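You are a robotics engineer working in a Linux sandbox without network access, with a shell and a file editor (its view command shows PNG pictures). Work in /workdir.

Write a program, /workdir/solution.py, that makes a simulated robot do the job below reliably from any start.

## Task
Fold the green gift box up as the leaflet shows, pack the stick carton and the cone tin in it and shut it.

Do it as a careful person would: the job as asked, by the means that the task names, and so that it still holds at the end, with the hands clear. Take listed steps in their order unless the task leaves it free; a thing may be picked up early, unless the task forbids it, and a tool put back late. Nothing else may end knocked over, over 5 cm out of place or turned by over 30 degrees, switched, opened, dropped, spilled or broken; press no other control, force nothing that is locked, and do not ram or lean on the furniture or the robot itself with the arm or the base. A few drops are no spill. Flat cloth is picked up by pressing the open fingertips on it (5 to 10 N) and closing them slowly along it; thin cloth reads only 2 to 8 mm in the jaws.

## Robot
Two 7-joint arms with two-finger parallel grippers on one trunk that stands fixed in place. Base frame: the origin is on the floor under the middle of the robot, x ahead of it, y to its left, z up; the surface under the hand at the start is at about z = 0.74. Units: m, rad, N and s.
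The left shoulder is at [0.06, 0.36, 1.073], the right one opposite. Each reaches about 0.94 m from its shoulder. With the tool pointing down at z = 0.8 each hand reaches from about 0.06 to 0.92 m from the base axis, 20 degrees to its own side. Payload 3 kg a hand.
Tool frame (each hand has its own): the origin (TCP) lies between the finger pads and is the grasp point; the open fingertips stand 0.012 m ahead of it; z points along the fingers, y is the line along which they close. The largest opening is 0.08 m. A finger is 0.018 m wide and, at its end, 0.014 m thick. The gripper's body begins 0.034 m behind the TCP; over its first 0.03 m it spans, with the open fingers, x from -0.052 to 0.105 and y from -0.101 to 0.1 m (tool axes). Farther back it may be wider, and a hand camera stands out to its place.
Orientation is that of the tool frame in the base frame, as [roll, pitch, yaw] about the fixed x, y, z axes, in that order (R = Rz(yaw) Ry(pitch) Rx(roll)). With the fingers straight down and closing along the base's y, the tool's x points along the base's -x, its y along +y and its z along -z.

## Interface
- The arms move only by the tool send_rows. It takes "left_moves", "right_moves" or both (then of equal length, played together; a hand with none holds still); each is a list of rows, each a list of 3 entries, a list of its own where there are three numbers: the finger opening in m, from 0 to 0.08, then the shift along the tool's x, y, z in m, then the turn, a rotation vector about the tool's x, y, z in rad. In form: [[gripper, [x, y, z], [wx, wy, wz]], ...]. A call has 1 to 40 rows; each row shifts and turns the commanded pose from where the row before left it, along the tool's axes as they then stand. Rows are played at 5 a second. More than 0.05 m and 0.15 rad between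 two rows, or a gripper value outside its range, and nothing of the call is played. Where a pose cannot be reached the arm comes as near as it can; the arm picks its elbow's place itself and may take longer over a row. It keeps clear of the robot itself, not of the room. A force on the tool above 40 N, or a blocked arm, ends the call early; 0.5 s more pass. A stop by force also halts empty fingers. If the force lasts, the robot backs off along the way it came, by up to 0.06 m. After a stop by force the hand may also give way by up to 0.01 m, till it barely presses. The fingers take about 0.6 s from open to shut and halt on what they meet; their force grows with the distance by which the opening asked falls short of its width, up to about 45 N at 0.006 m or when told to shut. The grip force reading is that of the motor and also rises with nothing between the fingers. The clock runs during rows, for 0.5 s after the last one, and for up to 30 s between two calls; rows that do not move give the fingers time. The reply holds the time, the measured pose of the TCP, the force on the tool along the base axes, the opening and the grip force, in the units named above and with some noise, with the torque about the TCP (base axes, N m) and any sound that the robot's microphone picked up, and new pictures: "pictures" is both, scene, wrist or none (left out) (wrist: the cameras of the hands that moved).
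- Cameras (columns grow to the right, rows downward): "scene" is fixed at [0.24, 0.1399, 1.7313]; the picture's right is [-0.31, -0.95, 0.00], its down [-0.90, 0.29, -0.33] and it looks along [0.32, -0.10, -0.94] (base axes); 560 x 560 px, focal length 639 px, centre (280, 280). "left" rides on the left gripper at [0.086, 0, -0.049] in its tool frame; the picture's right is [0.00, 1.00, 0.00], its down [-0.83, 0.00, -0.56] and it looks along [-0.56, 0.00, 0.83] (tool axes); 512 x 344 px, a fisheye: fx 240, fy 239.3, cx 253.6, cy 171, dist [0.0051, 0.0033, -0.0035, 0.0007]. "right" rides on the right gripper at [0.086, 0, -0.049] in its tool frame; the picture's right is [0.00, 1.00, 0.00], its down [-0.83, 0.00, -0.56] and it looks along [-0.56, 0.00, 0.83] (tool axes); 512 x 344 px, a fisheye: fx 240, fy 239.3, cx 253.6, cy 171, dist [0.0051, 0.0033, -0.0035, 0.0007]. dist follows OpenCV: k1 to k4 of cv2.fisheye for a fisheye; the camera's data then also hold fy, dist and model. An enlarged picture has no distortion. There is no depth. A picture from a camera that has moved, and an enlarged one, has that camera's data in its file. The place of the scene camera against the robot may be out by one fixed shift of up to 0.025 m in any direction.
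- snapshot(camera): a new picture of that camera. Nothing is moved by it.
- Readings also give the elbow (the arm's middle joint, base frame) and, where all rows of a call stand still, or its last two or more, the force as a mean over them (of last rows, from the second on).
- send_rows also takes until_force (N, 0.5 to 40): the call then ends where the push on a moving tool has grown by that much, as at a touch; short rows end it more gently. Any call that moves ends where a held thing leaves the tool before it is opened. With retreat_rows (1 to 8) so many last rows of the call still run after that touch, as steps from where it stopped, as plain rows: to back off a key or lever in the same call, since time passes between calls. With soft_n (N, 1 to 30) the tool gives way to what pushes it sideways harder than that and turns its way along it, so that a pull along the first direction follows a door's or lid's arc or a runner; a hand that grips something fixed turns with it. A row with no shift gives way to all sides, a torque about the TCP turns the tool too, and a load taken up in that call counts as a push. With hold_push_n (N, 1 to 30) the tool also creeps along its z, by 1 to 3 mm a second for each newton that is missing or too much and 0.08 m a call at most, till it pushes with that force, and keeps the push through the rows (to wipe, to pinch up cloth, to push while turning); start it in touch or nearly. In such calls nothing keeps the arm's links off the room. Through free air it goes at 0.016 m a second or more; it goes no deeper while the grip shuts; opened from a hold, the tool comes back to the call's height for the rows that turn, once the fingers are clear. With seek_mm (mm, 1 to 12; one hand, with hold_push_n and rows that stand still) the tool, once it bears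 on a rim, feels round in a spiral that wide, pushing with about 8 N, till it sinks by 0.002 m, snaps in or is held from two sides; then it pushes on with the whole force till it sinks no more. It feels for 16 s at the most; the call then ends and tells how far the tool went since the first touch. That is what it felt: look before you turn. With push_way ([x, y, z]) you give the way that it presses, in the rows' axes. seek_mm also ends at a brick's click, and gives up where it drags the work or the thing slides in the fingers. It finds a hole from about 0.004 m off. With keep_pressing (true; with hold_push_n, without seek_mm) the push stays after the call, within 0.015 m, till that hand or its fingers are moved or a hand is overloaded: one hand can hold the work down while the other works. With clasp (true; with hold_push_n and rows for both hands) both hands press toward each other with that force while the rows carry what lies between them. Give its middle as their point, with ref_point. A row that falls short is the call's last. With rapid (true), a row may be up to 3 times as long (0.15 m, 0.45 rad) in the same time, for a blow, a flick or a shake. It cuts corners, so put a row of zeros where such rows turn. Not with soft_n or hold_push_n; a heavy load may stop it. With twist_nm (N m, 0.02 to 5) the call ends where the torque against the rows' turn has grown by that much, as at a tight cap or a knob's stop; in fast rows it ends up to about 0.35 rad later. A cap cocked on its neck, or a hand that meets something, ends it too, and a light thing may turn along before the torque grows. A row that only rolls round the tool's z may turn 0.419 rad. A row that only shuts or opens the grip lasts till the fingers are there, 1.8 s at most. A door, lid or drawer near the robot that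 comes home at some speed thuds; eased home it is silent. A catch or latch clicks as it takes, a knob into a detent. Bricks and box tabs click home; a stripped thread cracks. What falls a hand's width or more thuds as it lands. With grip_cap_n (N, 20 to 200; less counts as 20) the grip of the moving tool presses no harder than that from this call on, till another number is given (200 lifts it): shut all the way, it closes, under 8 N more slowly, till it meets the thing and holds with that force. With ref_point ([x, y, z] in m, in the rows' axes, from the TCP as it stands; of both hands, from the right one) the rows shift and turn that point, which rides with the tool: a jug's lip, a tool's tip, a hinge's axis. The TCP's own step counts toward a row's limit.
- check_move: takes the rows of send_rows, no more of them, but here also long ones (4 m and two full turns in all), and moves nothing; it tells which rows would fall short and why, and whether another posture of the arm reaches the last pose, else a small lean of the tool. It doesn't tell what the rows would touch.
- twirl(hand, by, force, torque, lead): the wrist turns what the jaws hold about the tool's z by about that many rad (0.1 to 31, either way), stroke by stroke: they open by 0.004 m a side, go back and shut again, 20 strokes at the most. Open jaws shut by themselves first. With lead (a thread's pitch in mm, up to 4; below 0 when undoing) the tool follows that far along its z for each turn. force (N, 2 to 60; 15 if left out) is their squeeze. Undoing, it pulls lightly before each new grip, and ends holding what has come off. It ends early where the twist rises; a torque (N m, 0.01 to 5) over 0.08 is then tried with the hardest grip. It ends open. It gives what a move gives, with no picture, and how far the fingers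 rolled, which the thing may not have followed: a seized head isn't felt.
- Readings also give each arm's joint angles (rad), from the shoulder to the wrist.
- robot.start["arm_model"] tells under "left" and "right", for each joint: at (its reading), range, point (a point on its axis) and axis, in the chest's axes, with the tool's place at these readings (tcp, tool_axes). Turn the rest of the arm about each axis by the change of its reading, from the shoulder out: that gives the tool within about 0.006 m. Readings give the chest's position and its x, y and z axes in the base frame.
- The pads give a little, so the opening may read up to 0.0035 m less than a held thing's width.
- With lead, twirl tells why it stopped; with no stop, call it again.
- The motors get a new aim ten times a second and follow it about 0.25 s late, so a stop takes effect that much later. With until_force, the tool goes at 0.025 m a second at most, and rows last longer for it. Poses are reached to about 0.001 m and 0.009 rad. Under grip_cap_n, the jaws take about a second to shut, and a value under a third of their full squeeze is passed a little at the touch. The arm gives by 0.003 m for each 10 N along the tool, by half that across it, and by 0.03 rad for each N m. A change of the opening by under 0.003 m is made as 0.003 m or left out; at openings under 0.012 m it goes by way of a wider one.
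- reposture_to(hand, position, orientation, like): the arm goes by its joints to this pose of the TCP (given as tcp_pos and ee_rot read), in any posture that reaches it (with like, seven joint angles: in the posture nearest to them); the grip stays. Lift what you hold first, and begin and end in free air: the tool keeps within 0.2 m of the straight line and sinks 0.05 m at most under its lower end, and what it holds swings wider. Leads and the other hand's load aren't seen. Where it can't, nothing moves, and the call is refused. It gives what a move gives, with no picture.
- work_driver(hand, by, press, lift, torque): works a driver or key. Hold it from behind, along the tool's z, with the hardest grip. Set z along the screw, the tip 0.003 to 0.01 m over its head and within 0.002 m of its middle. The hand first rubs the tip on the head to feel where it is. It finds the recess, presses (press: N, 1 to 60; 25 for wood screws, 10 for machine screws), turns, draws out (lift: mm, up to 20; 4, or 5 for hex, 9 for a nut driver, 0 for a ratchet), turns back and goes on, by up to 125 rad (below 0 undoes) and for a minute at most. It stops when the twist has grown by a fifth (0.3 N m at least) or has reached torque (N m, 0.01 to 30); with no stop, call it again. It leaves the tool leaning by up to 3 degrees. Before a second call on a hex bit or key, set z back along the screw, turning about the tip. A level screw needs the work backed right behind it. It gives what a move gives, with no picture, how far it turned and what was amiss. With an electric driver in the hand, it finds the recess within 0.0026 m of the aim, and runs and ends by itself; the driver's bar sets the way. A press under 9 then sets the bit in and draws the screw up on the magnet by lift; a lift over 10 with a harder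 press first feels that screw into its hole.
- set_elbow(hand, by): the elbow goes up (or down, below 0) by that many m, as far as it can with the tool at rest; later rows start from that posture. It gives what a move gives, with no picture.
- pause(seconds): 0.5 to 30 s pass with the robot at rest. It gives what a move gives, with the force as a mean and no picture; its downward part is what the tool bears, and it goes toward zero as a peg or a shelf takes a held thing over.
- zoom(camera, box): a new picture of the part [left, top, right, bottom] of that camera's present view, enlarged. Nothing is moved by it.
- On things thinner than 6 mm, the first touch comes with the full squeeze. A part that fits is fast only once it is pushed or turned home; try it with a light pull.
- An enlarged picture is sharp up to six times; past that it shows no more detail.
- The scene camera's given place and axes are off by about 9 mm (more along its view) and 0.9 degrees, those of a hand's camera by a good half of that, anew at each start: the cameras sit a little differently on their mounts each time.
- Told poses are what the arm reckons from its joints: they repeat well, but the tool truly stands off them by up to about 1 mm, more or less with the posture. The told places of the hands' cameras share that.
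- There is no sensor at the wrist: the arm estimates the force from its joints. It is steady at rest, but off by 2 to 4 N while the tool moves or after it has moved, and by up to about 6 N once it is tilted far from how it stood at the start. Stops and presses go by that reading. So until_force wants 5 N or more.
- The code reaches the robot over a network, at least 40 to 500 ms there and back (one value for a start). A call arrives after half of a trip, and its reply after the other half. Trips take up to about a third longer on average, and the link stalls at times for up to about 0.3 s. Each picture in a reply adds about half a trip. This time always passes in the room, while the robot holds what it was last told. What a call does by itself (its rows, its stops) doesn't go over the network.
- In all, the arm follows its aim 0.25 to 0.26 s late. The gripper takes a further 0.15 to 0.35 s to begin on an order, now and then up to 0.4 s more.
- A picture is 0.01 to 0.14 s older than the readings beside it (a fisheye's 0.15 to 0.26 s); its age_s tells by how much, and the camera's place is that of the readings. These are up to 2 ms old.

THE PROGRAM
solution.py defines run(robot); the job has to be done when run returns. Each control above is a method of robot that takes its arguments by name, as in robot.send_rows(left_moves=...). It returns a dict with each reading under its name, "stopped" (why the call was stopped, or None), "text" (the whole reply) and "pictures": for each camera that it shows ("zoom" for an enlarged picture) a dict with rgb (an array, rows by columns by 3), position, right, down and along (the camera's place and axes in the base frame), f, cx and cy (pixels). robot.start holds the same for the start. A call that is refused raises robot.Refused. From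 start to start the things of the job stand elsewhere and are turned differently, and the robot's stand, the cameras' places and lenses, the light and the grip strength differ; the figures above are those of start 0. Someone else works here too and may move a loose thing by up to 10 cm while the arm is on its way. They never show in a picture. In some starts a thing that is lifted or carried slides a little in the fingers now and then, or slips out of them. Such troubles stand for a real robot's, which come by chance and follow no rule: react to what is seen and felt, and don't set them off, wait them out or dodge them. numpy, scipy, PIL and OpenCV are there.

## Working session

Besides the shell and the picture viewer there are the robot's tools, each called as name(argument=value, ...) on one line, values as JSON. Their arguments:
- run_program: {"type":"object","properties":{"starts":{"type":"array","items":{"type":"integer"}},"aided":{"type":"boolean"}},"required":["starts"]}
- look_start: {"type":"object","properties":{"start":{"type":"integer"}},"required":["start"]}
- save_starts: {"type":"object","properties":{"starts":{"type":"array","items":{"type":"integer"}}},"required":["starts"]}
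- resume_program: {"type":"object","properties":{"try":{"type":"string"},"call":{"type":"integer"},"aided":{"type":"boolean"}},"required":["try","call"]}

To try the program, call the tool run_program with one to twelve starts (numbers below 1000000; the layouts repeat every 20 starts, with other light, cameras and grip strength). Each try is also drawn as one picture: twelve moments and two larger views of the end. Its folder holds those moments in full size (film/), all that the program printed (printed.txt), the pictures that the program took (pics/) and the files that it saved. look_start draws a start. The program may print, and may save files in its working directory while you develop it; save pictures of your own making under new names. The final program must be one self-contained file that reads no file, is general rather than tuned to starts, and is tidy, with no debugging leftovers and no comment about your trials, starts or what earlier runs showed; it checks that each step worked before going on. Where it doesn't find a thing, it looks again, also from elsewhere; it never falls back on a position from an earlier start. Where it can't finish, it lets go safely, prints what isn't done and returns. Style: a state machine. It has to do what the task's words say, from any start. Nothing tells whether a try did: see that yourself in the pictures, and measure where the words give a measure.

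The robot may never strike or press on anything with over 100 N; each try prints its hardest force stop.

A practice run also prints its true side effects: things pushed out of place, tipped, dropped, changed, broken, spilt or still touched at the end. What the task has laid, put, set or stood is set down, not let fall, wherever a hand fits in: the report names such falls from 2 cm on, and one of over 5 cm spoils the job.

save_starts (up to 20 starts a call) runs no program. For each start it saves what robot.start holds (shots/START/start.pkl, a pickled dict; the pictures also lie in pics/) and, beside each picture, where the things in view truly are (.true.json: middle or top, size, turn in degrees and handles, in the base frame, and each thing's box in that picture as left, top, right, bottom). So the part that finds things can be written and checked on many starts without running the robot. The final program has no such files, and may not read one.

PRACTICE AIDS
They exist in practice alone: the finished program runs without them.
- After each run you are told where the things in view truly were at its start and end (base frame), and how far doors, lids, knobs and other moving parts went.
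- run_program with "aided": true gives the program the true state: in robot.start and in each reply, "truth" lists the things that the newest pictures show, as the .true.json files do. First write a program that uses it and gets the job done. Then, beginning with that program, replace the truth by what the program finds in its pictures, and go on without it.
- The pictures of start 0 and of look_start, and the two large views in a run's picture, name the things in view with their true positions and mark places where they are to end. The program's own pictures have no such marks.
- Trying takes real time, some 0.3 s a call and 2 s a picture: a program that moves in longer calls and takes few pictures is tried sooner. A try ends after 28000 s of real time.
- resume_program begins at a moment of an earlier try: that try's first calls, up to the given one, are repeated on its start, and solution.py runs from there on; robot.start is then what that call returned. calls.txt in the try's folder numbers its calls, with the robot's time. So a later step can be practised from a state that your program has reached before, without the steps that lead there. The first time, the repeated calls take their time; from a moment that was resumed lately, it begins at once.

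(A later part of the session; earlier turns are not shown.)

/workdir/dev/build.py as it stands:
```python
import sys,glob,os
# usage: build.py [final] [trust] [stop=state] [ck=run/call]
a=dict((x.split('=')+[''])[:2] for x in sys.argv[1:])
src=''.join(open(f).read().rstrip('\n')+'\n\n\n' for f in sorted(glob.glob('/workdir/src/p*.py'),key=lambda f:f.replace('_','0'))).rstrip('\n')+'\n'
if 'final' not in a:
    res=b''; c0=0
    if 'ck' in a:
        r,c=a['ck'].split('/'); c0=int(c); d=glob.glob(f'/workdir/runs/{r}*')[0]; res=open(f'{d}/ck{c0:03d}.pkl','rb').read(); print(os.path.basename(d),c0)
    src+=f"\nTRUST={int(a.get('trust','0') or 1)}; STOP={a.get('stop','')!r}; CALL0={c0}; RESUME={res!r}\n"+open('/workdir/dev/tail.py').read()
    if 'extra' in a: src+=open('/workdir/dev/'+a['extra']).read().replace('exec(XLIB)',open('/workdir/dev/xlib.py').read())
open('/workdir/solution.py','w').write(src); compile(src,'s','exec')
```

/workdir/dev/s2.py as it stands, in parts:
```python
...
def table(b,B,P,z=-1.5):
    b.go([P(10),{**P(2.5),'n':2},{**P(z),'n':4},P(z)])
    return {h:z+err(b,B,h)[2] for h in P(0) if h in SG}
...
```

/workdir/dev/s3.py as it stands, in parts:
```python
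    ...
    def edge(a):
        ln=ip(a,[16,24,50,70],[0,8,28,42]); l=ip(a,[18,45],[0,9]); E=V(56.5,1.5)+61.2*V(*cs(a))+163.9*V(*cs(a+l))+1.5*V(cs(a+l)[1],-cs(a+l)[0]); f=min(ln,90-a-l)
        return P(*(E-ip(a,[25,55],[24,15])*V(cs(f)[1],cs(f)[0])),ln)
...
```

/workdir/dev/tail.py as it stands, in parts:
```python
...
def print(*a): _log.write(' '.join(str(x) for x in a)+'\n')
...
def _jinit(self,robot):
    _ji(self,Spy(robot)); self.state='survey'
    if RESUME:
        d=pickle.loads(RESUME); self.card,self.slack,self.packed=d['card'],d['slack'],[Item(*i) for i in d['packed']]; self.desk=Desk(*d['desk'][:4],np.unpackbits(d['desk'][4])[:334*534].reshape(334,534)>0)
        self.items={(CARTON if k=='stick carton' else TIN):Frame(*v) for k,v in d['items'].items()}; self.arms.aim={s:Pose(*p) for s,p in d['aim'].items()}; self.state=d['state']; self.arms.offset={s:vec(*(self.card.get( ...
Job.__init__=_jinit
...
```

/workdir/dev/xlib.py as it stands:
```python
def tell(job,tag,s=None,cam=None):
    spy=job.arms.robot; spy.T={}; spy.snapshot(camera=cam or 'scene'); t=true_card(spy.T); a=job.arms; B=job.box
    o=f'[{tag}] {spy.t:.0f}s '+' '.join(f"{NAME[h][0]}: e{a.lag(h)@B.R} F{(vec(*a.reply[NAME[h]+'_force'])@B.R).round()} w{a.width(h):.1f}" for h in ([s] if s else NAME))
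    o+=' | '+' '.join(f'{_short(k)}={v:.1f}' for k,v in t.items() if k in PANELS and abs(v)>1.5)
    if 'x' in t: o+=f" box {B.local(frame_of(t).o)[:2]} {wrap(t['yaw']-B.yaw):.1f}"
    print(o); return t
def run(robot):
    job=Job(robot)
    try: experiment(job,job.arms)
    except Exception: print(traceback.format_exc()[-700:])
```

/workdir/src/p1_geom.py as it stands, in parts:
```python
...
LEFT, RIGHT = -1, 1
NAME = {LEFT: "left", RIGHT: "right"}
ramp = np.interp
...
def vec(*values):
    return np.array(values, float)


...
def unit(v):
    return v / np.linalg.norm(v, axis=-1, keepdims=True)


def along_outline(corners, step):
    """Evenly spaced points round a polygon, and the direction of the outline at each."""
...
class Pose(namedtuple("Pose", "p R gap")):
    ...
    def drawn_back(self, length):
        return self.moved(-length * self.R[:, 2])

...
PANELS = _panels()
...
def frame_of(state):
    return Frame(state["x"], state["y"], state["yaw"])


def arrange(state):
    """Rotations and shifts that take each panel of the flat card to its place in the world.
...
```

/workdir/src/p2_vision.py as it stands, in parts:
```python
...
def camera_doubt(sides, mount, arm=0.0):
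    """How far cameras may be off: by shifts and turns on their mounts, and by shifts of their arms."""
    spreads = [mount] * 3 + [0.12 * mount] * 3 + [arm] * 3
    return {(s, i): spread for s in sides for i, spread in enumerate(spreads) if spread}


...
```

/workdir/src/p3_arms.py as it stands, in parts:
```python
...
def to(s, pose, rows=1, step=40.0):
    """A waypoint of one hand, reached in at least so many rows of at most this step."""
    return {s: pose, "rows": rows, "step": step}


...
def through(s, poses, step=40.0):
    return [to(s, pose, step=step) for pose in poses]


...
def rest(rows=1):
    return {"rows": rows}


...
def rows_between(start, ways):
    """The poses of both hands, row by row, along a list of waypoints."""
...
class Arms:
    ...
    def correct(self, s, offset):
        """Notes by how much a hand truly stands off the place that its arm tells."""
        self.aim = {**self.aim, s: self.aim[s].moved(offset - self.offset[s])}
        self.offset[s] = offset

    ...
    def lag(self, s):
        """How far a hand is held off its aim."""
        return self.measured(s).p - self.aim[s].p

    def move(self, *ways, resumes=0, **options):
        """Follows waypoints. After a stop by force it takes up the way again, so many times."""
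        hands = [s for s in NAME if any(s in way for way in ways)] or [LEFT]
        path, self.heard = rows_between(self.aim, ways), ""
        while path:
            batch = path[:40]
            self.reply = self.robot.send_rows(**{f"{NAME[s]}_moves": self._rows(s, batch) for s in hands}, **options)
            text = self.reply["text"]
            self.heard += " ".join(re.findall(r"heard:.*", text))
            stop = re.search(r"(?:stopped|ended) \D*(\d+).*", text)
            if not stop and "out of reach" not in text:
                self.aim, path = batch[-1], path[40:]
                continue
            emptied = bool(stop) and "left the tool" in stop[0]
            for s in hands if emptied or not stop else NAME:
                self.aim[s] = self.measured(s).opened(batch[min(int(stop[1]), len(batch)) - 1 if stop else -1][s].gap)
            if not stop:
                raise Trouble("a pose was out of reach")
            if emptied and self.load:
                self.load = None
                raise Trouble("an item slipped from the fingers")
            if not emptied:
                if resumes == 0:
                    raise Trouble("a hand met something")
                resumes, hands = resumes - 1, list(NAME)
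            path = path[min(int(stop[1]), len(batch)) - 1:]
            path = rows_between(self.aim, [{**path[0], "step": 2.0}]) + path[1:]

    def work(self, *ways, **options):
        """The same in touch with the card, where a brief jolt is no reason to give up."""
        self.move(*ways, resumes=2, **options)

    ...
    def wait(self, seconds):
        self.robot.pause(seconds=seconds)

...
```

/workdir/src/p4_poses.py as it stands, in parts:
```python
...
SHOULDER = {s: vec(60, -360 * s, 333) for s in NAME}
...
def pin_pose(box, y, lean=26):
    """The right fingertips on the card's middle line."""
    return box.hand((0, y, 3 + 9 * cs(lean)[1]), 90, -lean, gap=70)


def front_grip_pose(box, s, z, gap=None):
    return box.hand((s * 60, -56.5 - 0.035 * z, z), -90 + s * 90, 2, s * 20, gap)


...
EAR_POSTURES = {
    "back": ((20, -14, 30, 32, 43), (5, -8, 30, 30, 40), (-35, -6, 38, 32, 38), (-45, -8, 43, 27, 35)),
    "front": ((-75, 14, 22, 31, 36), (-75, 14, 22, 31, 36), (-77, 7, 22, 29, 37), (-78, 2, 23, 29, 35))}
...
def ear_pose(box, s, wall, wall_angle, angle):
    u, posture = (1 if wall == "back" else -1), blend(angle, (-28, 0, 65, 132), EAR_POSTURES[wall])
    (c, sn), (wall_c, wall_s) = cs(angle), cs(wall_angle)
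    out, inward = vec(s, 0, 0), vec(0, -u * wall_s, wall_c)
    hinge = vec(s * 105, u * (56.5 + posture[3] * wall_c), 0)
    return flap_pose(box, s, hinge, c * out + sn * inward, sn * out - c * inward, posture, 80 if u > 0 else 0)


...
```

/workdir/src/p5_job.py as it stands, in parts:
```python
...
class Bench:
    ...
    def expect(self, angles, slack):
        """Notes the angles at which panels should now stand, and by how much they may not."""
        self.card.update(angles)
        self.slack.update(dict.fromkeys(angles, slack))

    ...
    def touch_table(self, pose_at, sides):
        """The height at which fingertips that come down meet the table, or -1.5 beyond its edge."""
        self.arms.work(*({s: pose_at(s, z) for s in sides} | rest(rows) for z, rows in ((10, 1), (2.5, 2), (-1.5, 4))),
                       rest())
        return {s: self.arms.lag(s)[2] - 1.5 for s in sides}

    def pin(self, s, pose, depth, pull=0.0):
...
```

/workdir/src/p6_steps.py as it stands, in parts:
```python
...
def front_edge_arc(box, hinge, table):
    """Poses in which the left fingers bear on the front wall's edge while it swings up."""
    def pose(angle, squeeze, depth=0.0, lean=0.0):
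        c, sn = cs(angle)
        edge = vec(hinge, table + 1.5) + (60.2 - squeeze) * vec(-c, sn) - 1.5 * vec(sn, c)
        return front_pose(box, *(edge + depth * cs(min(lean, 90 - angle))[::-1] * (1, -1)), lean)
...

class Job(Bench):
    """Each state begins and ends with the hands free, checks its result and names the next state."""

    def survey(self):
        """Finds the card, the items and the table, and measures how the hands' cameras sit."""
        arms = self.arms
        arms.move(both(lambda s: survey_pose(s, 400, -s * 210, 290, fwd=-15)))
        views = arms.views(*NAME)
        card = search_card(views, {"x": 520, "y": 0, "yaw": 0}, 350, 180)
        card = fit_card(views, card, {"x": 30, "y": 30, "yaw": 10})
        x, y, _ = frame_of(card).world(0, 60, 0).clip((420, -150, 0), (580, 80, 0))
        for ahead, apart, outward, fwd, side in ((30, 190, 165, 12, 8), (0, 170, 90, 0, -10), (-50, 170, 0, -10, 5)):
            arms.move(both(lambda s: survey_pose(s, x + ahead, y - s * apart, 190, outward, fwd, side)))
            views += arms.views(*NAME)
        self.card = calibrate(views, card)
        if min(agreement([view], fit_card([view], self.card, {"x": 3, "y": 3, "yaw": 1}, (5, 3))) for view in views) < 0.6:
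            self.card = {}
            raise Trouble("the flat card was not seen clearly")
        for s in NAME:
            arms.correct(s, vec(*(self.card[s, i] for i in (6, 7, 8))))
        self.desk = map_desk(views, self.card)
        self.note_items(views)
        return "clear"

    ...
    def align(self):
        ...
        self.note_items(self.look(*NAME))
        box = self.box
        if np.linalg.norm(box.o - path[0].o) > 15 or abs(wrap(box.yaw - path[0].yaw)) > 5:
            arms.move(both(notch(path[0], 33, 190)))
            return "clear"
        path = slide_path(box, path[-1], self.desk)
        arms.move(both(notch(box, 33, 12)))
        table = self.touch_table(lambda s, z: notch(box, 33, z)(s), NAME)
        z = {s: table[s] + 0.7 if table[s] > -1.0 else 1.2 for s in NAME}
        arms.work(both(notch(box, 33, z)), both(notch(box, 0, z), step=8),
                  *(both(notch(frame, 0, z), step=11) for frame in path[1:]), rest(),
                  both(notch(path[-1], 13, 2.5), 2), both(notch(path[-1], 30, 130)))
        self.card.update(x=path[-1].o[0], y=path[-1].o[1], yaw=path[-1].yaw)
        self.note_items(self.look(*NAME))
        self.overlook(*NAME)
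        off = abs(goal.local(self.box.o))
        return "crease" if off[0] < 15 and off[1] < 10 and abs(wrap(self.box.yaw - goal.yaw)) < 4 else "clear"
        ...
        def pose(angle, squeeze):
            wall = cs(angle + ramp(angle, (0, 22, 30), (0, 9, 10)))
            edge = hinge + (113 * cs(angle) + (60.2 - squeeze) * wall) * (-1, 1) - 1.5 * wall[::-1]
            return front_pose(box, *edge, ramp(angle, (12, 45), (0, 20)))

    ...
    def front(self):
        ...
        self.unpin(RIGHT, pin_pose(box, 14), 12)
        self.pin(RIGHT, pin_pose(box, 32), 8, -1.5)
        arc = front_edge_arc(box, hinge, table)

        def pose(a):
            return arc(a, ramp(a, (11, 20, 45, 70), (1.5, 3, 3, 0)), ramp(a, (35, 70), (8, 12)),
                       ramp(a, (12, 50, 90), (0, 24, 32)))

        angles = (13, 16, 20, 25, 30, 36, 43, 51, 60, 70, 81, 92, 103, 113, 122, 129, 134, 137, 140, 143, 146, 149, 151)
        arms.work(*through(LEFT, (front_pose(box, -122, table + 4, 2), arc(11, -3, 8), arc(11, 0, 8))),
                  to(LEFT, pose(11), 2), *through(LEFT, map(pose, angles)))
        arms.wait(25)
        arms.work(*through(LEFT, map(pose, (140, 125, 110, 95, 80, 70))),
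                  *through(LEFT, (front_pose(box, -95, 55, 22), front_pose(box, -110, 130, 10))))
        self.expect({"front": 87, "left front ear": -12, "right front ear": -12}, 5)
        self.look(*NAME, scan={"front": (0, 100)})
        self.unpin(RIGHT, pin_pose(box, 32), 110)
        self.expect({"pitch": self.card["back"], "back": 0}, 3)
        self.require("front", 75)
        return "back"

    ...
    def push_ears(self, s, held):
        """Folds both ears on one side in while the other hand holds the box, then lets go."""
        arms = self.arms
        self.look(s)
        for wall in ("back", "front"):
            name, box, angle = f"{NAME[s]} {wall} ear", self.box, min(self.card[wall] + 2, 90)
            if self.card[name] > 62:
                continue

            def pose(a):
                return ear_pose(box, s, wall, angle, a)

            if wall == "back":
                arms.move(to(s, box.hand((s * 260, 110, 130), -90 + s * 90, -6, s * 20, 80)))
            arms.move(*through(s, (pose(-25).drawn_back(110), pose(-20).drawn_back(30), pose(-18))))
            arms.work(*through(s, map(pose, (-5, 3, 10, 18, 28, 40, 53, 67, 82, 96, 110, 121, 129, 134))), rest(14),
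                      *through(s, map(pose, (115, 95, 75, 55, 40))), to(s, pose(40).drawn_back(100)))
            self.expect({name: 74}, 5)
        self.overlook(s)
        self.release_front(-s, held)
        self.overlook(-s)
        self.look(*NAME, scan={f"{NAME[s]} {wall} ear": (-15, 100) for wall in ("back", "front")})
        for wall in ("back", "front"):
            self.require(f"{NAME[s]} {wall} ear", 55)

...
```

```bash
cd /workdir; R=runs/082_start4; grep -E "^#(7[2-9]|8[0-7]|11[0-9]|12[0-5]|13[0-9]) " $R/moves.txt | sed 's/ j\[[^]]*\]//g' | cut -c1-170; cat dev/kin.py | head -60
```

```text
#72 123s reach_front:1288 l [254. -19.  26.] e[-0.3 -0.   0.2] F[0. 1. 3.] w26.4 r [401. -21.   7.] e[4.1 3.  9.1] F[ 6.  1. 18.] w69.9
#73 125s touch_table:975 l [255. -19.  10.] e[-0.1  0.2  0. ] F[-2. -0.  3.] w26.4 r [401. -21.   7.] e[4.1 3.  9.1] F[ 6.  0. 18.] w69.9
#74 126s feel_front_edge:1264 l [256. -19.  11.] e[ 0.1  0.1 -0.4] F[-2. -1.  2.] w26.4 r [401. -21.   7.] e[4.1 3.  9.1] F[ 6.  0. 19.] w69.9
#75 128s feel_front_edge:1266 l [263. -19.  10.] e[-2.8 -0.  -0. ] F[-12.  -1.   6.] w26.5 r [401. -21.   7.] e[4.  3.  9.1] F[ 6.  0. 18.] w69.9
#76 133s front:1321 l [257. -19.  23.] e[ 0.3  0.6 -0. ] F[ 2. -0.  2.] w26.4 r [401. -21.   7.] e[5.6 3.1 9.1] F[ 7.  0. 18.] w70.0
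#77 134s front:1323 l [246. -18.  31.] e[ 0.3  0.2 -0.7] F[ 1. -2.  1.] w26.4 r [401. -21.   7.] e[5.6 3.1 9.1] F[ 7.  0. 17.] w70.0
#78 135s unpin:989 l [246. -18.  31.] e[ 0.7  0.2 -0.9] F[ 1. -2.  2.] w26.4 r [405. -20.  33.] e[-0.1  1.1  1.1] F[-1. -2. -2.] w70.0
#79 138s pin:983 l [246. -18.  31.] e[ 0.5  0.3 -0.8] F[ 0. -2.  2.] w26.4 r [420. -22.  10.] e[2.2 2.2 6.2] F[ 4.  0. 11.] w69.9
#82 148s front:1333 l [357. -20.  30.] e[1.3 0.7 4.3] F[-5. -2. 14.] w26.4 r [420. -22.  10.] e[5.2 2.  6.1] F[ 8.  2. 17.] w69.9
#84 176s front:1336 l [265. -19. 140.] e[ 1.9  1.9 -0.9] F[-2.  0.  0.] w26.4 r [420. -22.  10.] e[4.6 1.7 6.1] F[ 5. -1. 18.] w69.9
#87 179s unpin:989 l [265. -19. 140.] e[ 2.1  2.  -0.9] F[-1.  0.  1.] w26.4 r [423. -20. 131.] e[-0.8 -0.5 -3.3] F[ 1.  0. -1.] w70.0
#110 234s hold_front:999 l [334.  47.  40.] e[0.2 0.2 0.2] F[-0. -0.  2.] w39.9 r [ 377. -271.  222.] e[-0.2  0.1  0.1] F[ 1.  1. -0.] w80.0
#111 236s pinch:992 l [334.  47.  40.] e[ 0.2 -0.1  0.3] F[-0. -0.  2.] w2.6 r [ 377. -271.  222.] e[-0.1  0.1  0.1] F[ 1.  1. -1.] w80.0
#112 237s hold_front:1002 l [334.  47.  36.] e[ 0.3 -0.2  4.2] F[-2.  1. 13.] w2.6 r [ 377. -271.  222.] e[-0.3  0.   0.1] F[ 1.  1. -1.] w80.0
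#113 241s shift:1400 l [422. 124.  41.] e[-0.3 -0.2 -0.2] F[0. 0. 2.] w2.6 r [ 470. -192.  222.] e[-0.3  0.2  0. ] F[ 2.  2. -3.] w80.0
#114 242s shift:1403 l [422. 124.  36.] e[-0.3 -0.3  4.2] F[-2.  1. 13.] w2.6 r [ 470. -192.  222.] e[-0.5  0.   0.1] F[ 2.  2. -3.] w80.0
#116 244s push_ears:1420 l [422. 124.  36.] e[-0.1 -0.3  4.1] F[-2.  1. 13.] w2.6 r [ 590. -205.  141.] e[-0.2 -0.3  0.1] F[ 1. -1. -2.] w80.0
#117 246s push_ears:1421 l [422. 124.  36.] e[-0.  -0.3  4.1] F[-3. -0. 13.] w2.6 r [518. -99.  45.] e[-0.4  0.2  0.9] F[ 4. -1. -1.] w80.0
#118 254s push_ears:1422 l [422. 124.  36.] e[ 0.2 -0.3  3.9] F[-2. -0. 10.] w2.6 r [ 491. -133.  137.] e[-0.6  0.1  0.4] F[ 2.  0. -1.] w80.0
#119 257s push_ears:1421 l [422. 124.  36.] e[ 0.2 -0.2  3.8] F[-4.  0. 13.] w2.6 r [391. -79.  42.] e[-0.1  0.6  0.2] F[ 2. -1. -1.] w0.0
#120 265s push_ears:1422 l [422. 124.  36.] e[0.4 0.1 3.7] F[-2.  3. 12.] w2.6 r [ 416. -125.  132.] e[-0.3 -0.2 -0.3] F[ 3. -0. -3.] w0.0
#121 267s overlook:953 l [422. 124.  36.] e[0.4 0.1 3.7] F[-2.  3. 11.] w2.6 r [ 469. -193.  222.] e[-0.4  0.1  0.6] F[ 1. -1. -2.] w80.0
#123 272s release_front:1006 l [418. 234. 151.] e[-0.2 -0.5  0.1] F[ 0. -1.  0.] w39.6 r [ 469. -193.  222.] e[0.4 0.1 0. ] F[ 2. -0. -3.] w80.0
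#124 273s overlook:953 l [470. 312. 222.] e[-0.   0.6  0.5] F[ 1. -0.  0.] w79.6 r [ 469. -193.  222.] e[0.4 0.2 0. ] F[ 1. -0. -3.] w80.0
#131 284s push_ears:1420 l [587. 327. 141.] e[ 0.5 -0.2 -0.5] F[0. 0. 1.] w79.6 r [422.  -4.  36.] e[0.2 0.  4. ] F[-1. -0. 10.] w2.6
#132 286s push_ears:1421 l [517. 221.  45.] e[ 0.4 -0.1 -0.3] F[-0.  2.  1.] w79.6 r [422.  -4.  36.] e[0.3 0.1 4. ] F[1. 0. 9.] w2.6
#133 294s push_ears:1422 l [491. 254. 137.] e[-1.  -0.3 -0.1] F[ 1.  1. -0.] w79.6 r [422.  -4.  36.] e[0.2 0.2 3.5] F[3. 1. 6.] w2.6
#134 297s push_ears:1421 l [390. 199.  42.] e[-0.6 -1.2 -0.5] F[0. 2. 2.] w0.0 r [422.  -4.  36.] e[-0.2 -0.2  3.4] F[ 0. -0.  9.] w2.6
#135 304s push_ears:1422 l [414. 245. 132.] e[-0.6 -0.6 -0.2] F[ 1. -1. -1.] w0.0 r [422.  -4.  36.] e[-0.   0.2  3.2] F[ 0. -3. 10.] w2.6
#136 306s overlook:953 l [466. 314. 222.] e[-0.5 -0.3 -0.7] F[-1. -1.  2.] w79.6 r [422.  -4.  36.] e[-0.   0.3  3.2] F[-1. -0.  9.] w2.6
#137 310s release_front:1006 l [466. 314. 222.] e[-0.4 -0.5 -0.1] F[-0. -1.  2.] w79.6 r [ 419. -114.  151.] e[-0.1 -0.3 -0.3] F[ 1.  0. -3.] w39.6
#138 311s overlook:953 l [466. 314. 222.] e[-0.4 -0.3 -0. ] F[ 0. -1.  2.] w79.6 r [ 473. -191.  222.] e[ 0.3 -0.5 -0.2] F[ 2.  0. -2.] w79.6
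import numpy as np, pickle
from scipy.spatial.transform import Rotation as Rot
S=pickle.load(open('/workdir/shots/3/start.pkl','rb')); AM=S['arm_model']; CH=np.array([0,0,1.073])
def fk(h,q):
    m=AM[h]; R=np.eye(3); t=np.zeros(3); P=[]; A=[]
    for i in range(7):
        p=R@np.array(m['point'][i])+t; a=R@np.array(m['axis'][i]); P.append(p+CH); A.append(a)
        Q=Rot.from_rotvec(a*(q[i]-m['at'][i])).as_matrix(); R=Q@R; t=Q@(t-p)+p
    return R@np.array(m['tcp'])+t+CH, R@np.array(m['tool_axes']).T, np.array(P), np.array(A)
def ik(h,p,R,q0,n=60,pull=0.0,qn=None):
    q=np.array(q0,float)
    for _ in range(n):
        c,Q,P,A=fk(h,q); e=np.r_[p-c,0.3*Rot.from_matrix(R@Q.T).as_rotvec()]
        J=np.vstack([np.cross(A,c-P).T,0.3*A.T]); Ji=J.T@np.linalg.inv(J@J.T+1e-5*np.eye(6)); d=Ji@e
        if qn is not None: d+=pull*(np.eye(7)-Ji@J)@(np.array(qn)-q)
        q+=d*min(1,0.2/max(1e-9,np.abs(d).max()))
        if np.abs(d).max()<1e-4: break
    return q,np.linalg.norm(e)
if __name__=='__main__':
    np.set_printoptions(precision=2,suppress=True)
    for q in ([0.6,0.4,0.1,2.6,1.4,0.1,-2.3],[2.4,-0.7,-2.3,2.6,-1.5,0.3,-0.1]):
        c,Q,P,A=fk('left',q); print(c,P[3],P[5],P[6])
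```

```bash
cd /workdir; cat > dev/clr2.py <<'EOF'
import glob,builtins
for f in ('p1_geom.py','p2_vision.py','p2b_things.py','p3_arms.py','p4_poses.py'): exec(open('/workdir/src/'+f).read())
np.set_printoptions(precision=1,suppress=True,linewidth=170)
def _samp(P):
    e=along_outline(P,3.)[0]; lo,hi=P.min(0),P.max(0); C=P.astype(np.float32)
    f=[(x,y) for x in np.arange(lo[0],hi[0],5) for y in np.arange(lo[1],hi[1],5) if cv2.pointPolygonTest(C,(float(x),float(y)),False)>0]
    q=np.vstack([e,P,f]); return np.c_[q,np.full(len(q),1.5)]
SAMP=[_samp(p.corners) for p in PANELS.values()]
def cloud(st): R,t=arrange(st); return {k:SAMP[i]@R[i].T+t[i] for i,k in enumerate(PANELS)}
def boxes(w):
    h=w/2; o={'body':(-19.5,19.5,-101,101,-110,-34),'nub':(-52,-28,-16,16,-85,-43),'cam':(76,106,-14,14,-80,-46),'grip':(-24,24,-88,88,-158,-110)}
    for s,n in ((1,'+'),(-1,'-')):
        a=sorted((s*h,s*(h+14))); o['tip'+n]=(-9,9,a[0],a[1],-6,12)
        a=sorted((s*(h+8),s*(h+19))); o['mid'+n]=(-10,10,a[0],a[1],-20,-6)
        a=sorted((s*(h+5),s*(h+24))); o['up'+n]=(-10.5,10.5,a[0],a[1],-34,-20)
    return {k:np.array(b,float).reshape(3,2) for k,b in o.items()}
def caps(P,s):
    sh=(SHOULDER[s]-P.p)@P.R; j=vec(0,0,-207)+88*unit(sh*(1,1,0))
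    return {'stalk':(vec(22,0,-92),vec(80,0,-68),7),'wrist':(vec(0,0,-150),vec(0,0,-250),47),'j6':(j,j+vec(0,0,-5),62)}
def sdf(P,s,pts):
    q=(pts-P.p)@P.R; o={}
    for k,b in boxes(P.gap or 0).items():
        d=np.abs(q-b.mean(1))-(b[:,1]-b[:,0])/2; o[k]=(np.linalg.norm(np.maximum(d,0),axis=1)+np.minimum(d.max(1),0)).min()
    for k,(a,c,r) in caps(P,s).items():
        t=np.clip((q-a)@(c-a)/((c-a)@(c-a)),0,1); o[k]=(np.linalg.norm(q-a-t[:,None]*(c-a),axis=1)-r).min()
    return o
_sph=unit(np.random.default_rng(0).normal(size=(150,3))); _hp={}
def handpts(P,s):
    w=round(P.gap or 0)
    if w not in _hp:
        o={}
        for k,b in boxes(w).items():
            G=np.stack(np.meshgrid(*[np.linspace(*b[i],max(2,int((b[i,1]-b[i,0])/7)+1)) for i in range(3)]),-1).reshape(-1,3)
            o[k]=G[((G==b[:,0])|(G==b[:,1])).any(1)]
        _hp[w]=o
    o=dict(_hp[w])
    for k,(a,c,r) in caps(P,s).items(): o[k]=np.concatenate([a+(c-a)*t+r*_sph for t in (0,.5,1)])
    return {k:v@P.R.T+P.p for k,v in o.items()}
def clear(st,hands,lim=10,skip=(),C=None):
    C=C or cloud(st); out=[]
    for s,P in hands.items():
        for k,pts in C.items():
            if np.linalg.norm(pts-P.p,axis=1).min()>260: continue
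            for part,d in sdf(P,s,pts).items():
                if d-1.5<lim and not any((k==a or a=='*') and part.startswith(c) for a,c in skip): out.append((d-1.5,f'{NAME[s][0]}.{part}/{k}'))
        for part,pts in handpts(P,s).items():
            if pts[:,2].min()<lim and part[:3]!='tip': out.append((pts[:,2].min(),f'{NAME[s][0]}.{part}/table'))
    if len(hands)==2:
        for k,pts in handpts(hands[LEFT],LEFT).items():
            for part,d in sdf(hands[RIGHT],RIGHT,pts).items():
                if d<lim+(25 if k in('wrist','j6') and part in('wrist','j6') else 0): out.append((d,f'l.{k}/r.{part}'))
    return sorted(out)
def pc(tag,*a,n=6,**k): print(tag,'; '.join(f'{s}={d:.0f}' for d,s in clear(*a,**k)[:n]))
EOF
cat > dev/k1.py <<'EOF'
exec(open('/workdir/dev/clr2.py').read())
st={'x':480,'y':60,'yaw':-90,'front':88,'back':85}; B=frame_of(st)
for s in (RIGHT,LEFT):
  for wall in ('back','front'):
    n=f'{NAME[s]} {wall} ear'
    for a in (110,134,143,152):
        t={**st,n:a,f'{NAME[s]} back ear':a if wall=='back' else 86}
        if wall=='back': t[f'{NAME[s]} front ear']=-12
        pc(f'{n} {a}',t,{s:ear_pose(B,s,wall,87 if wall=='back' else 90,a),-s:front_grip_pose(B,-s,25,0)},skip=[('front','tip'),('front','mid'),('front','up')] if 0 else [],n=9)
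EOF
python3 dev/k1.py | sed 's/[lr]\.\(tip\|mid\|up\)[+-]\/front=[-0-9]*; //g'
```

```text
right back ear 110 l.body/front=-1; r.tip-/right back ear=1; l.cam/left front ear=4; l.mid-/front=7
right back ear 134 l.body/front=-1; r.tip-/right back ear=1; l.cam/left front ear=4; l.mid-/front=7
right back ear 143 l.body/front=-1; r.tip-/right back ear=1; r.body/right wing=3; l.cam/left front ear=4; r.cam/right front ear=5
right back ear 152 r.body/right wing=-1; l.body/front=-1; r.tip-/right back ear=1; r.body/right back ear=2; r.body/back=3; r.grip/right wing=3; r.cam/right front ear=3
right front ear 110 l.body/front=-1; r.tip+/right front ear=1; r.mid+/right front ear=2; l.cam/left front ear=4; r.up+/right front ear=6
right front ear 134 l.body/front=-1; r.tip+/right front ear=2; r.mid+/right front ear=2; l.cam/left front ear=4; r.up+/right front ear=6
right front ear 143 l.body/front=-1; r.mid+/right front ear=1; r.tip+/right front ear=2; l.cam/left front ear=4; r.up+/right front ear=6
right front ear 152 l.body/front=-1; r.mid+/right front ear=1; r.tip+/right front ear=2; l.cam/left front ear=4; r.up+/right front ear=6
left back ear 110 r.body/front=-1; l.tip+/left back ear=1; r.cam/right front ear=4; r.mid+/front=7
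left back ear 134 r.body/front=-1; l.tip+/left back ear=1; r.cam/right front ear=4; r.mid+/front=7
left back ear 143 r.body/front=-1; l.tip+/left back ear=1; l.body/left wing=3; r.cam/right front ear=4; l.cam/left front ear=5
left back ear 152 l.body/left wing=-1; r.body/front=-1; l.tip+/left back ear=1; l.body/left back ear=2; l.body/back=3; l.grip/left wing=3; l.cam/left front ear=3
left front ear 110 r.body/front=-1; l.tip-/left front ear=2; l.mid-/left front ear=2; r.cam/right front ear=4; l.up-/left front ear=6
left front ear 134 r.body/front=-1; l.mid-/left front ear=1; l.tip-/left front ear=2; r.cam/right front ear=4; l.up-/left front ear=6
left front ear 143 r.body/front=-1; l.tip-/left front ear=1; l.mid-/left front ear=2; r.cam/right front ear=4; l.up-/left front ear=6
left front ear 152 r.body/front=-1; l.mid-/left front ear=1; l.tip-/left front ear=2; r.cam/right front ear=4; l.up-/left front ear=6
```

```bash
cd /workdir; cat > dev/k2.py <<'EOF'
exec(open('/workdir/dev/clr2.py').read())
import itertools
s=RIGHT; n='right back ear'; a=150
st={'x':480,'y':60,'yaw':-90,'front':88,'back':85,n:a,'right front ear':-12}; B=frame_of(st); C=cloud(st); C={k:v for k,v in C.items() if 'left' not in k}
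base=EAR_POSTURES['back']; out=[]
for cam,fwd,side in itertools.product((-55,-45,-35),(-8,-4,0,4),(36,43,48)):
    EAR_POSTURES['back']=base[:3]+((cam,fwd,side,27,35),)
    r=clear(st,{s:ear_pose(B,s,'back',87,a)},15,[(n,'tip')],C); out.append((r[0][0] if r else 15,cam,fwd,side,'; '.join(f'{k}={d:.0f}' for d,k in r[:4])))
for o in sorted(out)[::-1][:8]: print(o)
EOF
python3 dev/k2.py
```

```text
(np.float64(2.019936374340969), -55, -4, 43, 'r.cam/right front ear=2; r.nub/lid=3; r.nub/right wing=3; r.body/right wing=4')
(np.float64(0.8979455403561536), -55, 0, 36, 'r.cam/right front ear=1; r.body/right wing=1; r.mid-/right back ear=5; r.body/back=5')
(np.float64(-0.446708151187579), -45, -8, 43, 'r.body/right wing=-0; r.cam/right front ear=3; r.body/right back ear=4; r.body/back=4')
(np.float64(-1.4255647478761517), -35, -8, 48, 'r.cam/right front ear=-1; r.body/right wing=2; r.mid-/right back ear=4; r.body/right back ear=5')
(np.float64(-1.5416704878972851), -45, -8, 48, 'r.cam/right front ear=-2; r.mid-/right back ear=4; r.body/right wing=4; r.body/back=6')
(np.float64(-1.6643807661360022), -55, -4, 36, 'r.body/right wing=-2; r.grip/right wing=0; r.nub/lid=3; r.body/back=4')
(np.float64(-1.6961514011924947), -55, -4, 48, 'r.cam/right front ear=-2; r.nub/lid=3; r.nub/right wing=3; r.mid-/right back ear=5')
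(np.float64(-2.1397451096809164), -35, -4, 43, 'r.cam/right front ear=-2; r.body/right wing=-2; r.body/back=3; r.body/right back ear=3')
```

```bash
cd /workdir; cat > dev/k3.py <<'EOF'
exec(open('/workdir/dev/clr2.py').read())
src=open('/workdir/src/p6_steps.py').read(); exec(src[:src.index('class Job')])
st={'x':391,'y':-20,'yaw':-90,'back':0}; B=frame_of(st); arc=front_edge_arc(B,-56.5,0)
for a in (100,122,140,151,156,160,164):
  for py,pl,ln in ((32,26,32),(40,26,32),(44,28,30)):
    pc(f'{a} pin {py} lean {pl} {ln}',{**st,'front':a},{LEFT:arc(a,0,12,ln),RIGHT:pin_pose(B,py,pl)},skip=[('*','tip')],lim=14)
EOF
python3 dev/k3.py; grep -E "^#(79|82) " runs/082_start4/moves.txt | cut -c1-260
```

```text
100 pin 32 lean 26 32 r.cam/lid=10; l.mid-/front=11; l.mid+/front=11; r.cam/table=13
100 pin 40 lean 26 32 r.cam/lid=10; l.mid-/front=11; l.mid+/front=11; r.cam/table=13
100 pin 44 lean 28 30 r.cam/lid=6; r.cam/table=9; l.mid-/front=11; l.mid+/front=11
122 pin 32 lean 26 32 r.cam/lid=10; r.cam/table=13
122 pin 40 lean 26 32 r.cam/lid=10; r.cam/table=13
122 pin 44 lean 28 30 r.cam/lid=6; r.cam/table=9
140 pin 32 lean 26 32 r.cam/lid=10; r.cam/table=13
140 pin 40 lean 26 32 r.cam/lid=10; r.cam/table=13
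140 pin 44 lean 28 30 r.cam/lid=6; r.cam/table=9
151 pin 32 lean 26 32 r.cam/lid=10; r.cam/table=13
151 pin 40 lean 26 32 r.cam/lid=10; r.cam/table=13
151 pin 44 lean 28 30 r.cam/lid=6; r.cam/table=9
156 pin 32 lean 26 32 r.cam/lid=10; l.cam/table=11; r.cam/table=13
156 pin 40 lean 26 32 r.cam/lid=10; l.cam/table=11; r.cam/table=13
156 pin 44 lean 28 30 r.cam/lid=6; r.cam/table=9
160 pin 32 lean 26 32 l.cam/table=8; r.cam/lid=10; r.cam/table=13; l.mid+/front=14; l.mid-/front=14
160 pin 40 lean 26 32 l.cam/table=8; r.cam/lid=10; r.cam/table=13; l.mid+/front=14; l.mid-/front=14
160 pin 44 lean 28 30 r.cam/lid=6; r.cam/table=9; l.cam/table=12
164 pin 32 lean 26 32 l.cam/table=4; r.cam/lid=10; l.mid+/front=12; l.mid-/front=12; r.cam/table=13
164 pin 40 lean 26 32 l.cam/table=4; r.cam/lid=10; l.mid+/front=12; l.mid-/front=12; r.cam/table=13
164 pin 44 lean 28 30 r.cam/lid=6; r.cam/table=9; l.cam/table=9; l.mid-/front=13; l.mid+/front=13
#79 138s pin:983 l [246. -18.  31.] e[ 0.5  0.3 -0.8] F[ 0. -2.  2.] w26.4 j[ 0.9  0.4  0.1  2.6 -0.6  0.2  1.6] r [420. -22.  10.] e[2.2 2.2 6.2] F[ 4.  0. 11.] w69.9 j[ 0.4  0.6  0.3  2.1  0.1  0.8 -2.6]
#82 148s front:1333 l [357. -20.  30.] e[1.3 0.7 4.3] F[-5. -2. 14.] w26.4 j[ 2.   0.8 -1.   2.5 -0.6 -0.1  1.8] r [420. -22.  10.] e[5.2 2.  6.1] F[ 8.  2. 17.] w69.9 j[ 0.4  0.6  0.3  2.1  0.1  0.8 -2.6]
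```

```bash
cd /workdir; python3 - <<'EOF'
def sub(p,*pairs):
    s=open(p).read()
    for a,b in pairs:
        assert s.count(a)==1,(p,a,s.count(a)); s=s.replace(a,b)
    open(p,'w').write(s)
open('/workdir/dev/ed.py','w').write('''def sub(p,*pairs):
    p='/workdir/'+p; s=open(p).read()
    for a,b in pairs:
        assert s.count(a)==1,(p,a,s.count(a)); s=s.replace(a,b)
    open(p,'w').write(s)
''')
sub('src/p2_vision.py',("[arm] * 3\n","[arm, arm, arm / 3]\n"))
sub('src/p6_steps.py',
 ("arms.correct(s, vec(*(self.card[s, i] for i in (6, 7, 8))))","arms.correct(s, vec(self.card[s, 6], self.card[s, 7], 0))"),
 ("z = {s: table[s] + 0.7 if table[s] > -1.0 else 1.2 for s in NAME}","z = {s: table[s] + 0.7 for s in NAME}"),
 ("ramp(a, (12, 50, 90), (0, 24, 32)))","ramp(a, (12, 50, 90, 145, 159), (0, 24, 32, 32, 30)))"),
 ("122, 129, 134, 137, 140, 143, 146, 149, 151)","122, 129, 135, 140, 144, 148, 152, 156, 159)"),
 ("arms.wait(25)","arms.wait(20)"),
 ("map(pose, (140, 125, 110, 95, 80, 70))","map(pose, (148, 135, 120, 105, 90, 78))"),
 ('self.expect({"front": 87, "left front ear"','self.expect({"front": 91, "left front ear"'),
 ('scan={"front": (0, 100)}','scan={"front": (0, 105)}'),
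 ("""            arms.work(*through(s, map(pose, (-5, 3, 10, 18, 28, 40, 53, 67, 82, 96, 110, 121, 129, 134))), rest(14),
                      *through(s, map(pose, (115, 95, 75, 55, 40))), to(s, pose(40).drawn_back(100)))
            self.expect({name: 74}, 5)
""","""            last, stays = ((130, 135, 138), 73) if wall == "back" else ((131, 139, 146, 150, 152), 87)
            arms.work(*through(s, map(pose, (-5, 3, 10, 18, 28, 40, 53, 67, 82, 96, 110, 121, *last))), rest(14),
                      *through(s, map(pose, (130, 112, 94, 75, 55, 40))), to(s, pose(40).drawn_back(100)))
            self.expect({name: stays}, 4)
"""))
sub('src/p5_job.py',
 ('''        """The height at which fingertips that come down meet the table, or -1.5 beyond its edge."""
        self.arms.work(*({s: pose_at(s, z) for s in sides} | rest(rows) for z, rows in ((10, 1), (2.5, 2), (-1.5, 4))),
                       rest())
        return {s: self.arms.lag(s)[2] - 1.5 for s in sides}
''','''        """The height at which fingertips that come down meet the table; 0 where they are beyond its edge."""
        self.arms.work(*({s: pose_at(s, z) for s in sides} | rest(rows) for z, rows in ((10, 1), (2.5, 2), (-3, 5))),
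                       rest())
        return {s: self.arms.lag(s)[2] - 3 if self.arms.lag(s)[2] > 1.2 else 0.0 for s in sides}
'''))
sub('src/p3_arms.py',
 ("""        hands = [s for s in NAME if any(s in way for way in ways)] or [LEFT]
""","""        movers = hands = [s for s in NAME if any(s in way for way in ways)] or [LEFT]
"""),
 ("""            path = rows_between(self.aim, [{**path[0], "step": 2.0}]) + path[1:]
""","""            holds = [to(s, path[0][s], step=2) for s in hands if s not in movers]
            path = rows_between(self.aim, [*holds, {**path[0], "step": 2.0}]) + path[1:]
"""))
sub('dev/tail.py',("self.card.get((s,i),0) for i in (6,7,8)))","self.card.get((s,i),0) for i in (6,7,99)))"))
EOF
grep -n "table" runs/0[3-5]*/log.txt | head -12 | cut -c1-200; grep -n -A8 "def .*touch\|def feel" dev/st.py dev/s2.py dev/s3.py | head -40
```

```text
runs/047_start3/log.txt:2:[table] t=21.6 l: e=[0.2 0.4 1.7] a=0.3 F=[ 0.9 -0.6  2.8] w=0.0 r: e=[0.3 0.1 1.9] a=0.2 F=[-0.5 -1.2  5.9] w=0.0 ey=-0.27
runs/049_start3/log.txt:2:[table] t=21.7 l: e=[ 0.  -0.1  1.6] a=0.2 F=[0.  1.7 2.7] w=0.0 r: e=[-0.1  0.1  1.9] a=0.0 F=[-1.  -1.1  5.4] w=0.0 ey=-0.27
```

```bash
cd /workdir; python3 dev/build.py trust
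```

```text
(no output)
```

run_program(starts=[4,13], aided=true)

```text
start 4: the program ran to its end; ended at 218 s after 103 calls; force stops 2, the hardest at 40 N; side effects: gift mailer front is still touched; gift mailer right front ear is still touched; picture: runs/084_start4/film.png
truly, at the start (base frame, m): green gift box middle [0.448, -0.044, 0.741], turned -95.0 degrees; stick carton middle [0.468, 0.299, 0.749], turned -74.0 degrees; green gift box inside top [0.452, -0.044, 0.743], turned -95.0 degrees; cone tin middle [0.533, -0.411, 0.749], turned -62.0 degrees; green gift box left back ear middle [0.545, 0.078, 0.741], turned to 0.0 degrees (shut 90.0, open 0.0); green gift box left lid wing middle [0.631, 0.061, 0.741], turned to 0.0 degrees (shut 90.0, open 0.0); green gift box left wall top middle [0.463, 0.128, 0.741], turned to 0.0 degrees (shut 90.0, open 0.0); green gift box left inner wall middle [0.465, 0.161, 0.741], turned to 0.0 degrees (shut 90.0, open 0.0); green gift box left outer wall middle [0.46, 0.094, 0.741], turned to 0.0 degrees (shut 90.0, open 0.0); green gift box right back ear middle [0.523, -0.181, 0.742], turned to -0.0 degrees (shut 90.0, open 0.0); green gift box back wall middle [0.535, -0.051, 0.741], turned to 0.0 degrees (shut 90.0, open 0.0); green gift box lid middle [0.62, -0.058, 0.742], turned to -0.0 degrees (shut 90.0, open 0.0); green gift box right inner wall middle [0.431, -0.249, 0.741], turned to 0.0 degrees (shut 90.0, open 0.0); green gift box right wall top middle [0.434, -0.216, 0.741], turned to 0.0 degrees (shut 90.0, open 0.0); green gift box right outer wall middle [0.437, -0.183, 0.741], turned to -0.0 degrees (shut 90.0, open 0.0); green gift box right lid wing middle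 [0.611, -0.177, 0.742], turned to 0.0 degrees (shut 90.0, open 0.0)
truly, at the end (base frame, m): green gift box middle [0.483, 0.062, 0.742], turned -89.0 degrees; stick carton middle [0.378, 0.404, 0.749], turned -90.0 degrees; green gift box inside top [0.487, 0.062, 0.743], turned -89.0 degrees; cone tin middle [0.533, -0.411, 0.749], turned -62.0 degrees; green gift box right front ear middle [0.412, -0.064, 0.77], turned to -34.6 degrees (shut 90.0, open 0.0); green gift box left front ear middle [0.409, 0.187, 0.77], turned to -33.9 degrees (shut 90.0, open 0.0); green gift box front wall middle [0.425, 0.061, 0.772], turned to 87.5 degrees (shut 90.0, open 0.0); green gift box left outer wall middle [0.481, 0.201, 0.742], turned to 0.2 degrees (shut 90.0, open 0.0); green gift box right outer wall middle [0.484, -0.077, 0.742], turned to 0.7 degrees (shut 90.0, open 0.0); green gift box right wall top middle [0.485, -0.111, 0.742], turned to -0.0 degrees (shut 90.0, open 0.0); green gift box right inner wall middle [0.485, -0.144, 0.742], turned to -0.0 degrees (shut 90.0, open 0.0); green gift box left wall top middle [0.48, 0.235, 0.742], turned to -0.5 degrees (shut 90.0, open 0.0); green gift box back wall middle [0.547, 0.063, 0.771], turned to 75.6 degrees (shut 90.0, open 0.0); green gift box left back ear middle [0.547, 0.193, 0.769], turned to -6.4 degrees (shut 90.0, open 0.0); green gift box right back ear middle [0.525, -0.051, 0.776], turned to 70.1 degrees (shut 90.0, open 0.0); green gift box left inner wall middle [0.48, 0.268, 0.742], turned to 0.4 degrees (shut 90.0, open 0.0)
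truly, parts that move: green gift box left back ear turns from 90 (shut) to 0 (open) degrees: 0 at the start, -18.2 to 0 on the way, -6.4 at the end; green gift box left lid wing turns from 90 (shut) to 0 (open) degrees: 0 at the start, 0 to 0 on the way, 0 at the end; green gift box left wall top turns from 90 (shut) to 0 (open) degrees: 0 at the start, -0.6 to 0 on the way, -0.5 at the end; green gift box left inner wall turns from 90 (shut) to 0 (open) degrees: 0 at the start, 0 to 0.6 on the way, 0.4 at the end; green gift box left outer wall turns from 90 (shut) to 0 (open) degrees: 0 at the start, 0 to 2.8 on the way, 0.2 at the end; green gift box right back ear turns from 90 (shut) to 0 (open) degrees: -0 at the start, -18.2 to 70.1 on the way, 70.1 at the end; green gift box back wall turns from 90 (shut) to 0 (open) degrees: 0 at the start, 0 to 144.1 on the way, 75.6 at the end; green gift box lid turns from 90 (shut) to 0 (open) degrees: -0 at the start, -0.8 to 0.2 on the way, 0.1 at the end

start 13: the program ran to its end; ended at 48 s after 25 calls; force stops 0; side effects: none; picture: runs/084_start13/film.png
truly, at the start (base frame, m): green gift box middle [0.492, -0.102, 0.741], turned 146.0 degrees; stick carton middle [0.449, 0.282, 0.749], turned -154.0 degrees; green gift box inside top [0.49, -0.106, 0.743], turned 146.0 degrees; cone tin middle [0.638, -0.348, 0.749], turned -173.0 degrees; green gift box left lid wing middle [0.493, -0.313, 0.741], turned to 0.0 degrees (shut 90.0, open 0.0); green gift box lid middle [0.395, -0.245, 0.741], turned to -0.0 degrees (shut 90.0, open 0.0); green gift box tuck flap middle [0.348, -0.312, 0.741], turned to -0.0 degrees (shut 90.0, open 0.0); green gift box left back ear middle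 [0.551, -0.246, 0.741], turned to 0.0 degrees (shut 90.0, open 0.0); green gift box back wall middle [0.443, -0.174, 0.741], turned to -0.0 degrees (shut 90.0, open 0.0); green gift box front wall middle [0.541, -0.031, 0.741], turned to 0.0 degrees (shut 90.0, open 0.0); green gift box right lid wing middle [0.296, -0.177, 0.741], turned to -0.0 degrees (shut 90.0, open 0.0); green gift box left outer wall middle [0.607, -0.181, 0.741], turned to -0.0 degrees (shut 90.0, open 0.0); green gift box left front ear middle [0.648, -0.105, 0.741], turned to -0.0 degrees (shut 90.0, open 0.0); green gift box left wall top middle [0.635, -0.2, 0.741], turned to 0.0 degrees (shut 90.0, open 0.0); green gift box right back ear middle [0.336, -0.099, 0.741], turned to -0.0 degrees (shut 90.0, open 0.0); green gift box right front ear middle [0.433, 0.042, 0.741], turned to -0.0 degrees (shut 90.0, open 0.0)
truly, at the end (base frame, m): green gift box middle [0.492, -0.102, 0.741], turned 146.0 degrees; stick carton middle [0.448, 0.466, 0.749], turned 180.0 degrees; green gift box inside top [0.49, -0.106, 0.743], turned 146.0 degrees; cone tin middle [0.638, -0.348, 0.749], turned -173.0 degrees; green gift box left front ear middle [0.648, -0.105, 0.741], turned to -0.0 degrees (shut 90.0, open 0.0); green gift box tuck flap middle [0.348, -0.312, 0.741], turned to -0.0 degrees (shut 90.0, open 0.0); green gift box lid middle [0.395, -0.245, 0.741], turned to -0.0 degrees (shut 90.0, open 0.0); green gift box left lid wing middle [0.493, -0.313, 0.741], turned to 0.0 degrees (shut 90.0, open 0.0); green gift box left outer wall middle [0.607, -0.181, 0.741], turned to -0.0 degrees (shut 90.0, open 0.0); green gift box left wall top middle [0.635, -0.2, 0.741], turned to 0.0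 degrees (shut 90.0, open 0.0); green gift box left inner wall middle [0.662, -0.219, 0.741], turned to 0.0 degrees (shut 90.0, open 0.0); green gift box back wall middle [0.443, -0.174, 0.741], turned to -0.0 degrees (shut 90.0, open 0.0); green gift box left back ear middle [0.551, -0.246, 0.741], turned to 0.0 degrees (shut 90.0, open 0.0); green gift box front wall middle [0.541, -0.031, 0.741], turned to 0.0 degrees (shut 90.0, open 0.0); green gift box right lid wing middle [0.296, -0.177, 0.741], turned to -0.0 degrees (shut 90.0, open 0.0); leaflet middle [0.935, -0.085, 0.873], turned -90.0 degrees
truly, parts that move: green gift box left lid wing turns from 90 (shut) to 0 (open) degrees: 0 at the start, 0 to 0 on the way, 0 at the end; green gift box lid turns from 90 (shut) to 0 (open) degrees: -0 at the start, -0 to -0 on the way, -0 at the end; green gift box tuck flap turns from 90 (shut) to 0 (open) degrees: -0 at the start, -0 to -0 on the way, -0 at the end; green gift box left back ear turns from 90 (shut) to 0 (open) degrees: 0 at the start, 0 to 0 on the way, 0 at the end; green gift box back wall turns from 90 (shut) to 0 (open) degrees: -0 at the start, -0 to -0 on the way, -0 at the end; green gift box front wall turns from 90 (shut) to 0 (open) degrees: 0 at the start, 0 to 0 on the way, 0 at the end; green gift box right lid wing turns from 90 (shut) to 0 (open) degrees: -0 at the start, -0 to -0 on the way, -0 at the end; green gift box left outer wall turns from 90 (shut) to 0 (open) degrees: -0 at the start, -0 to -0 on the way, -0 at the end
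```

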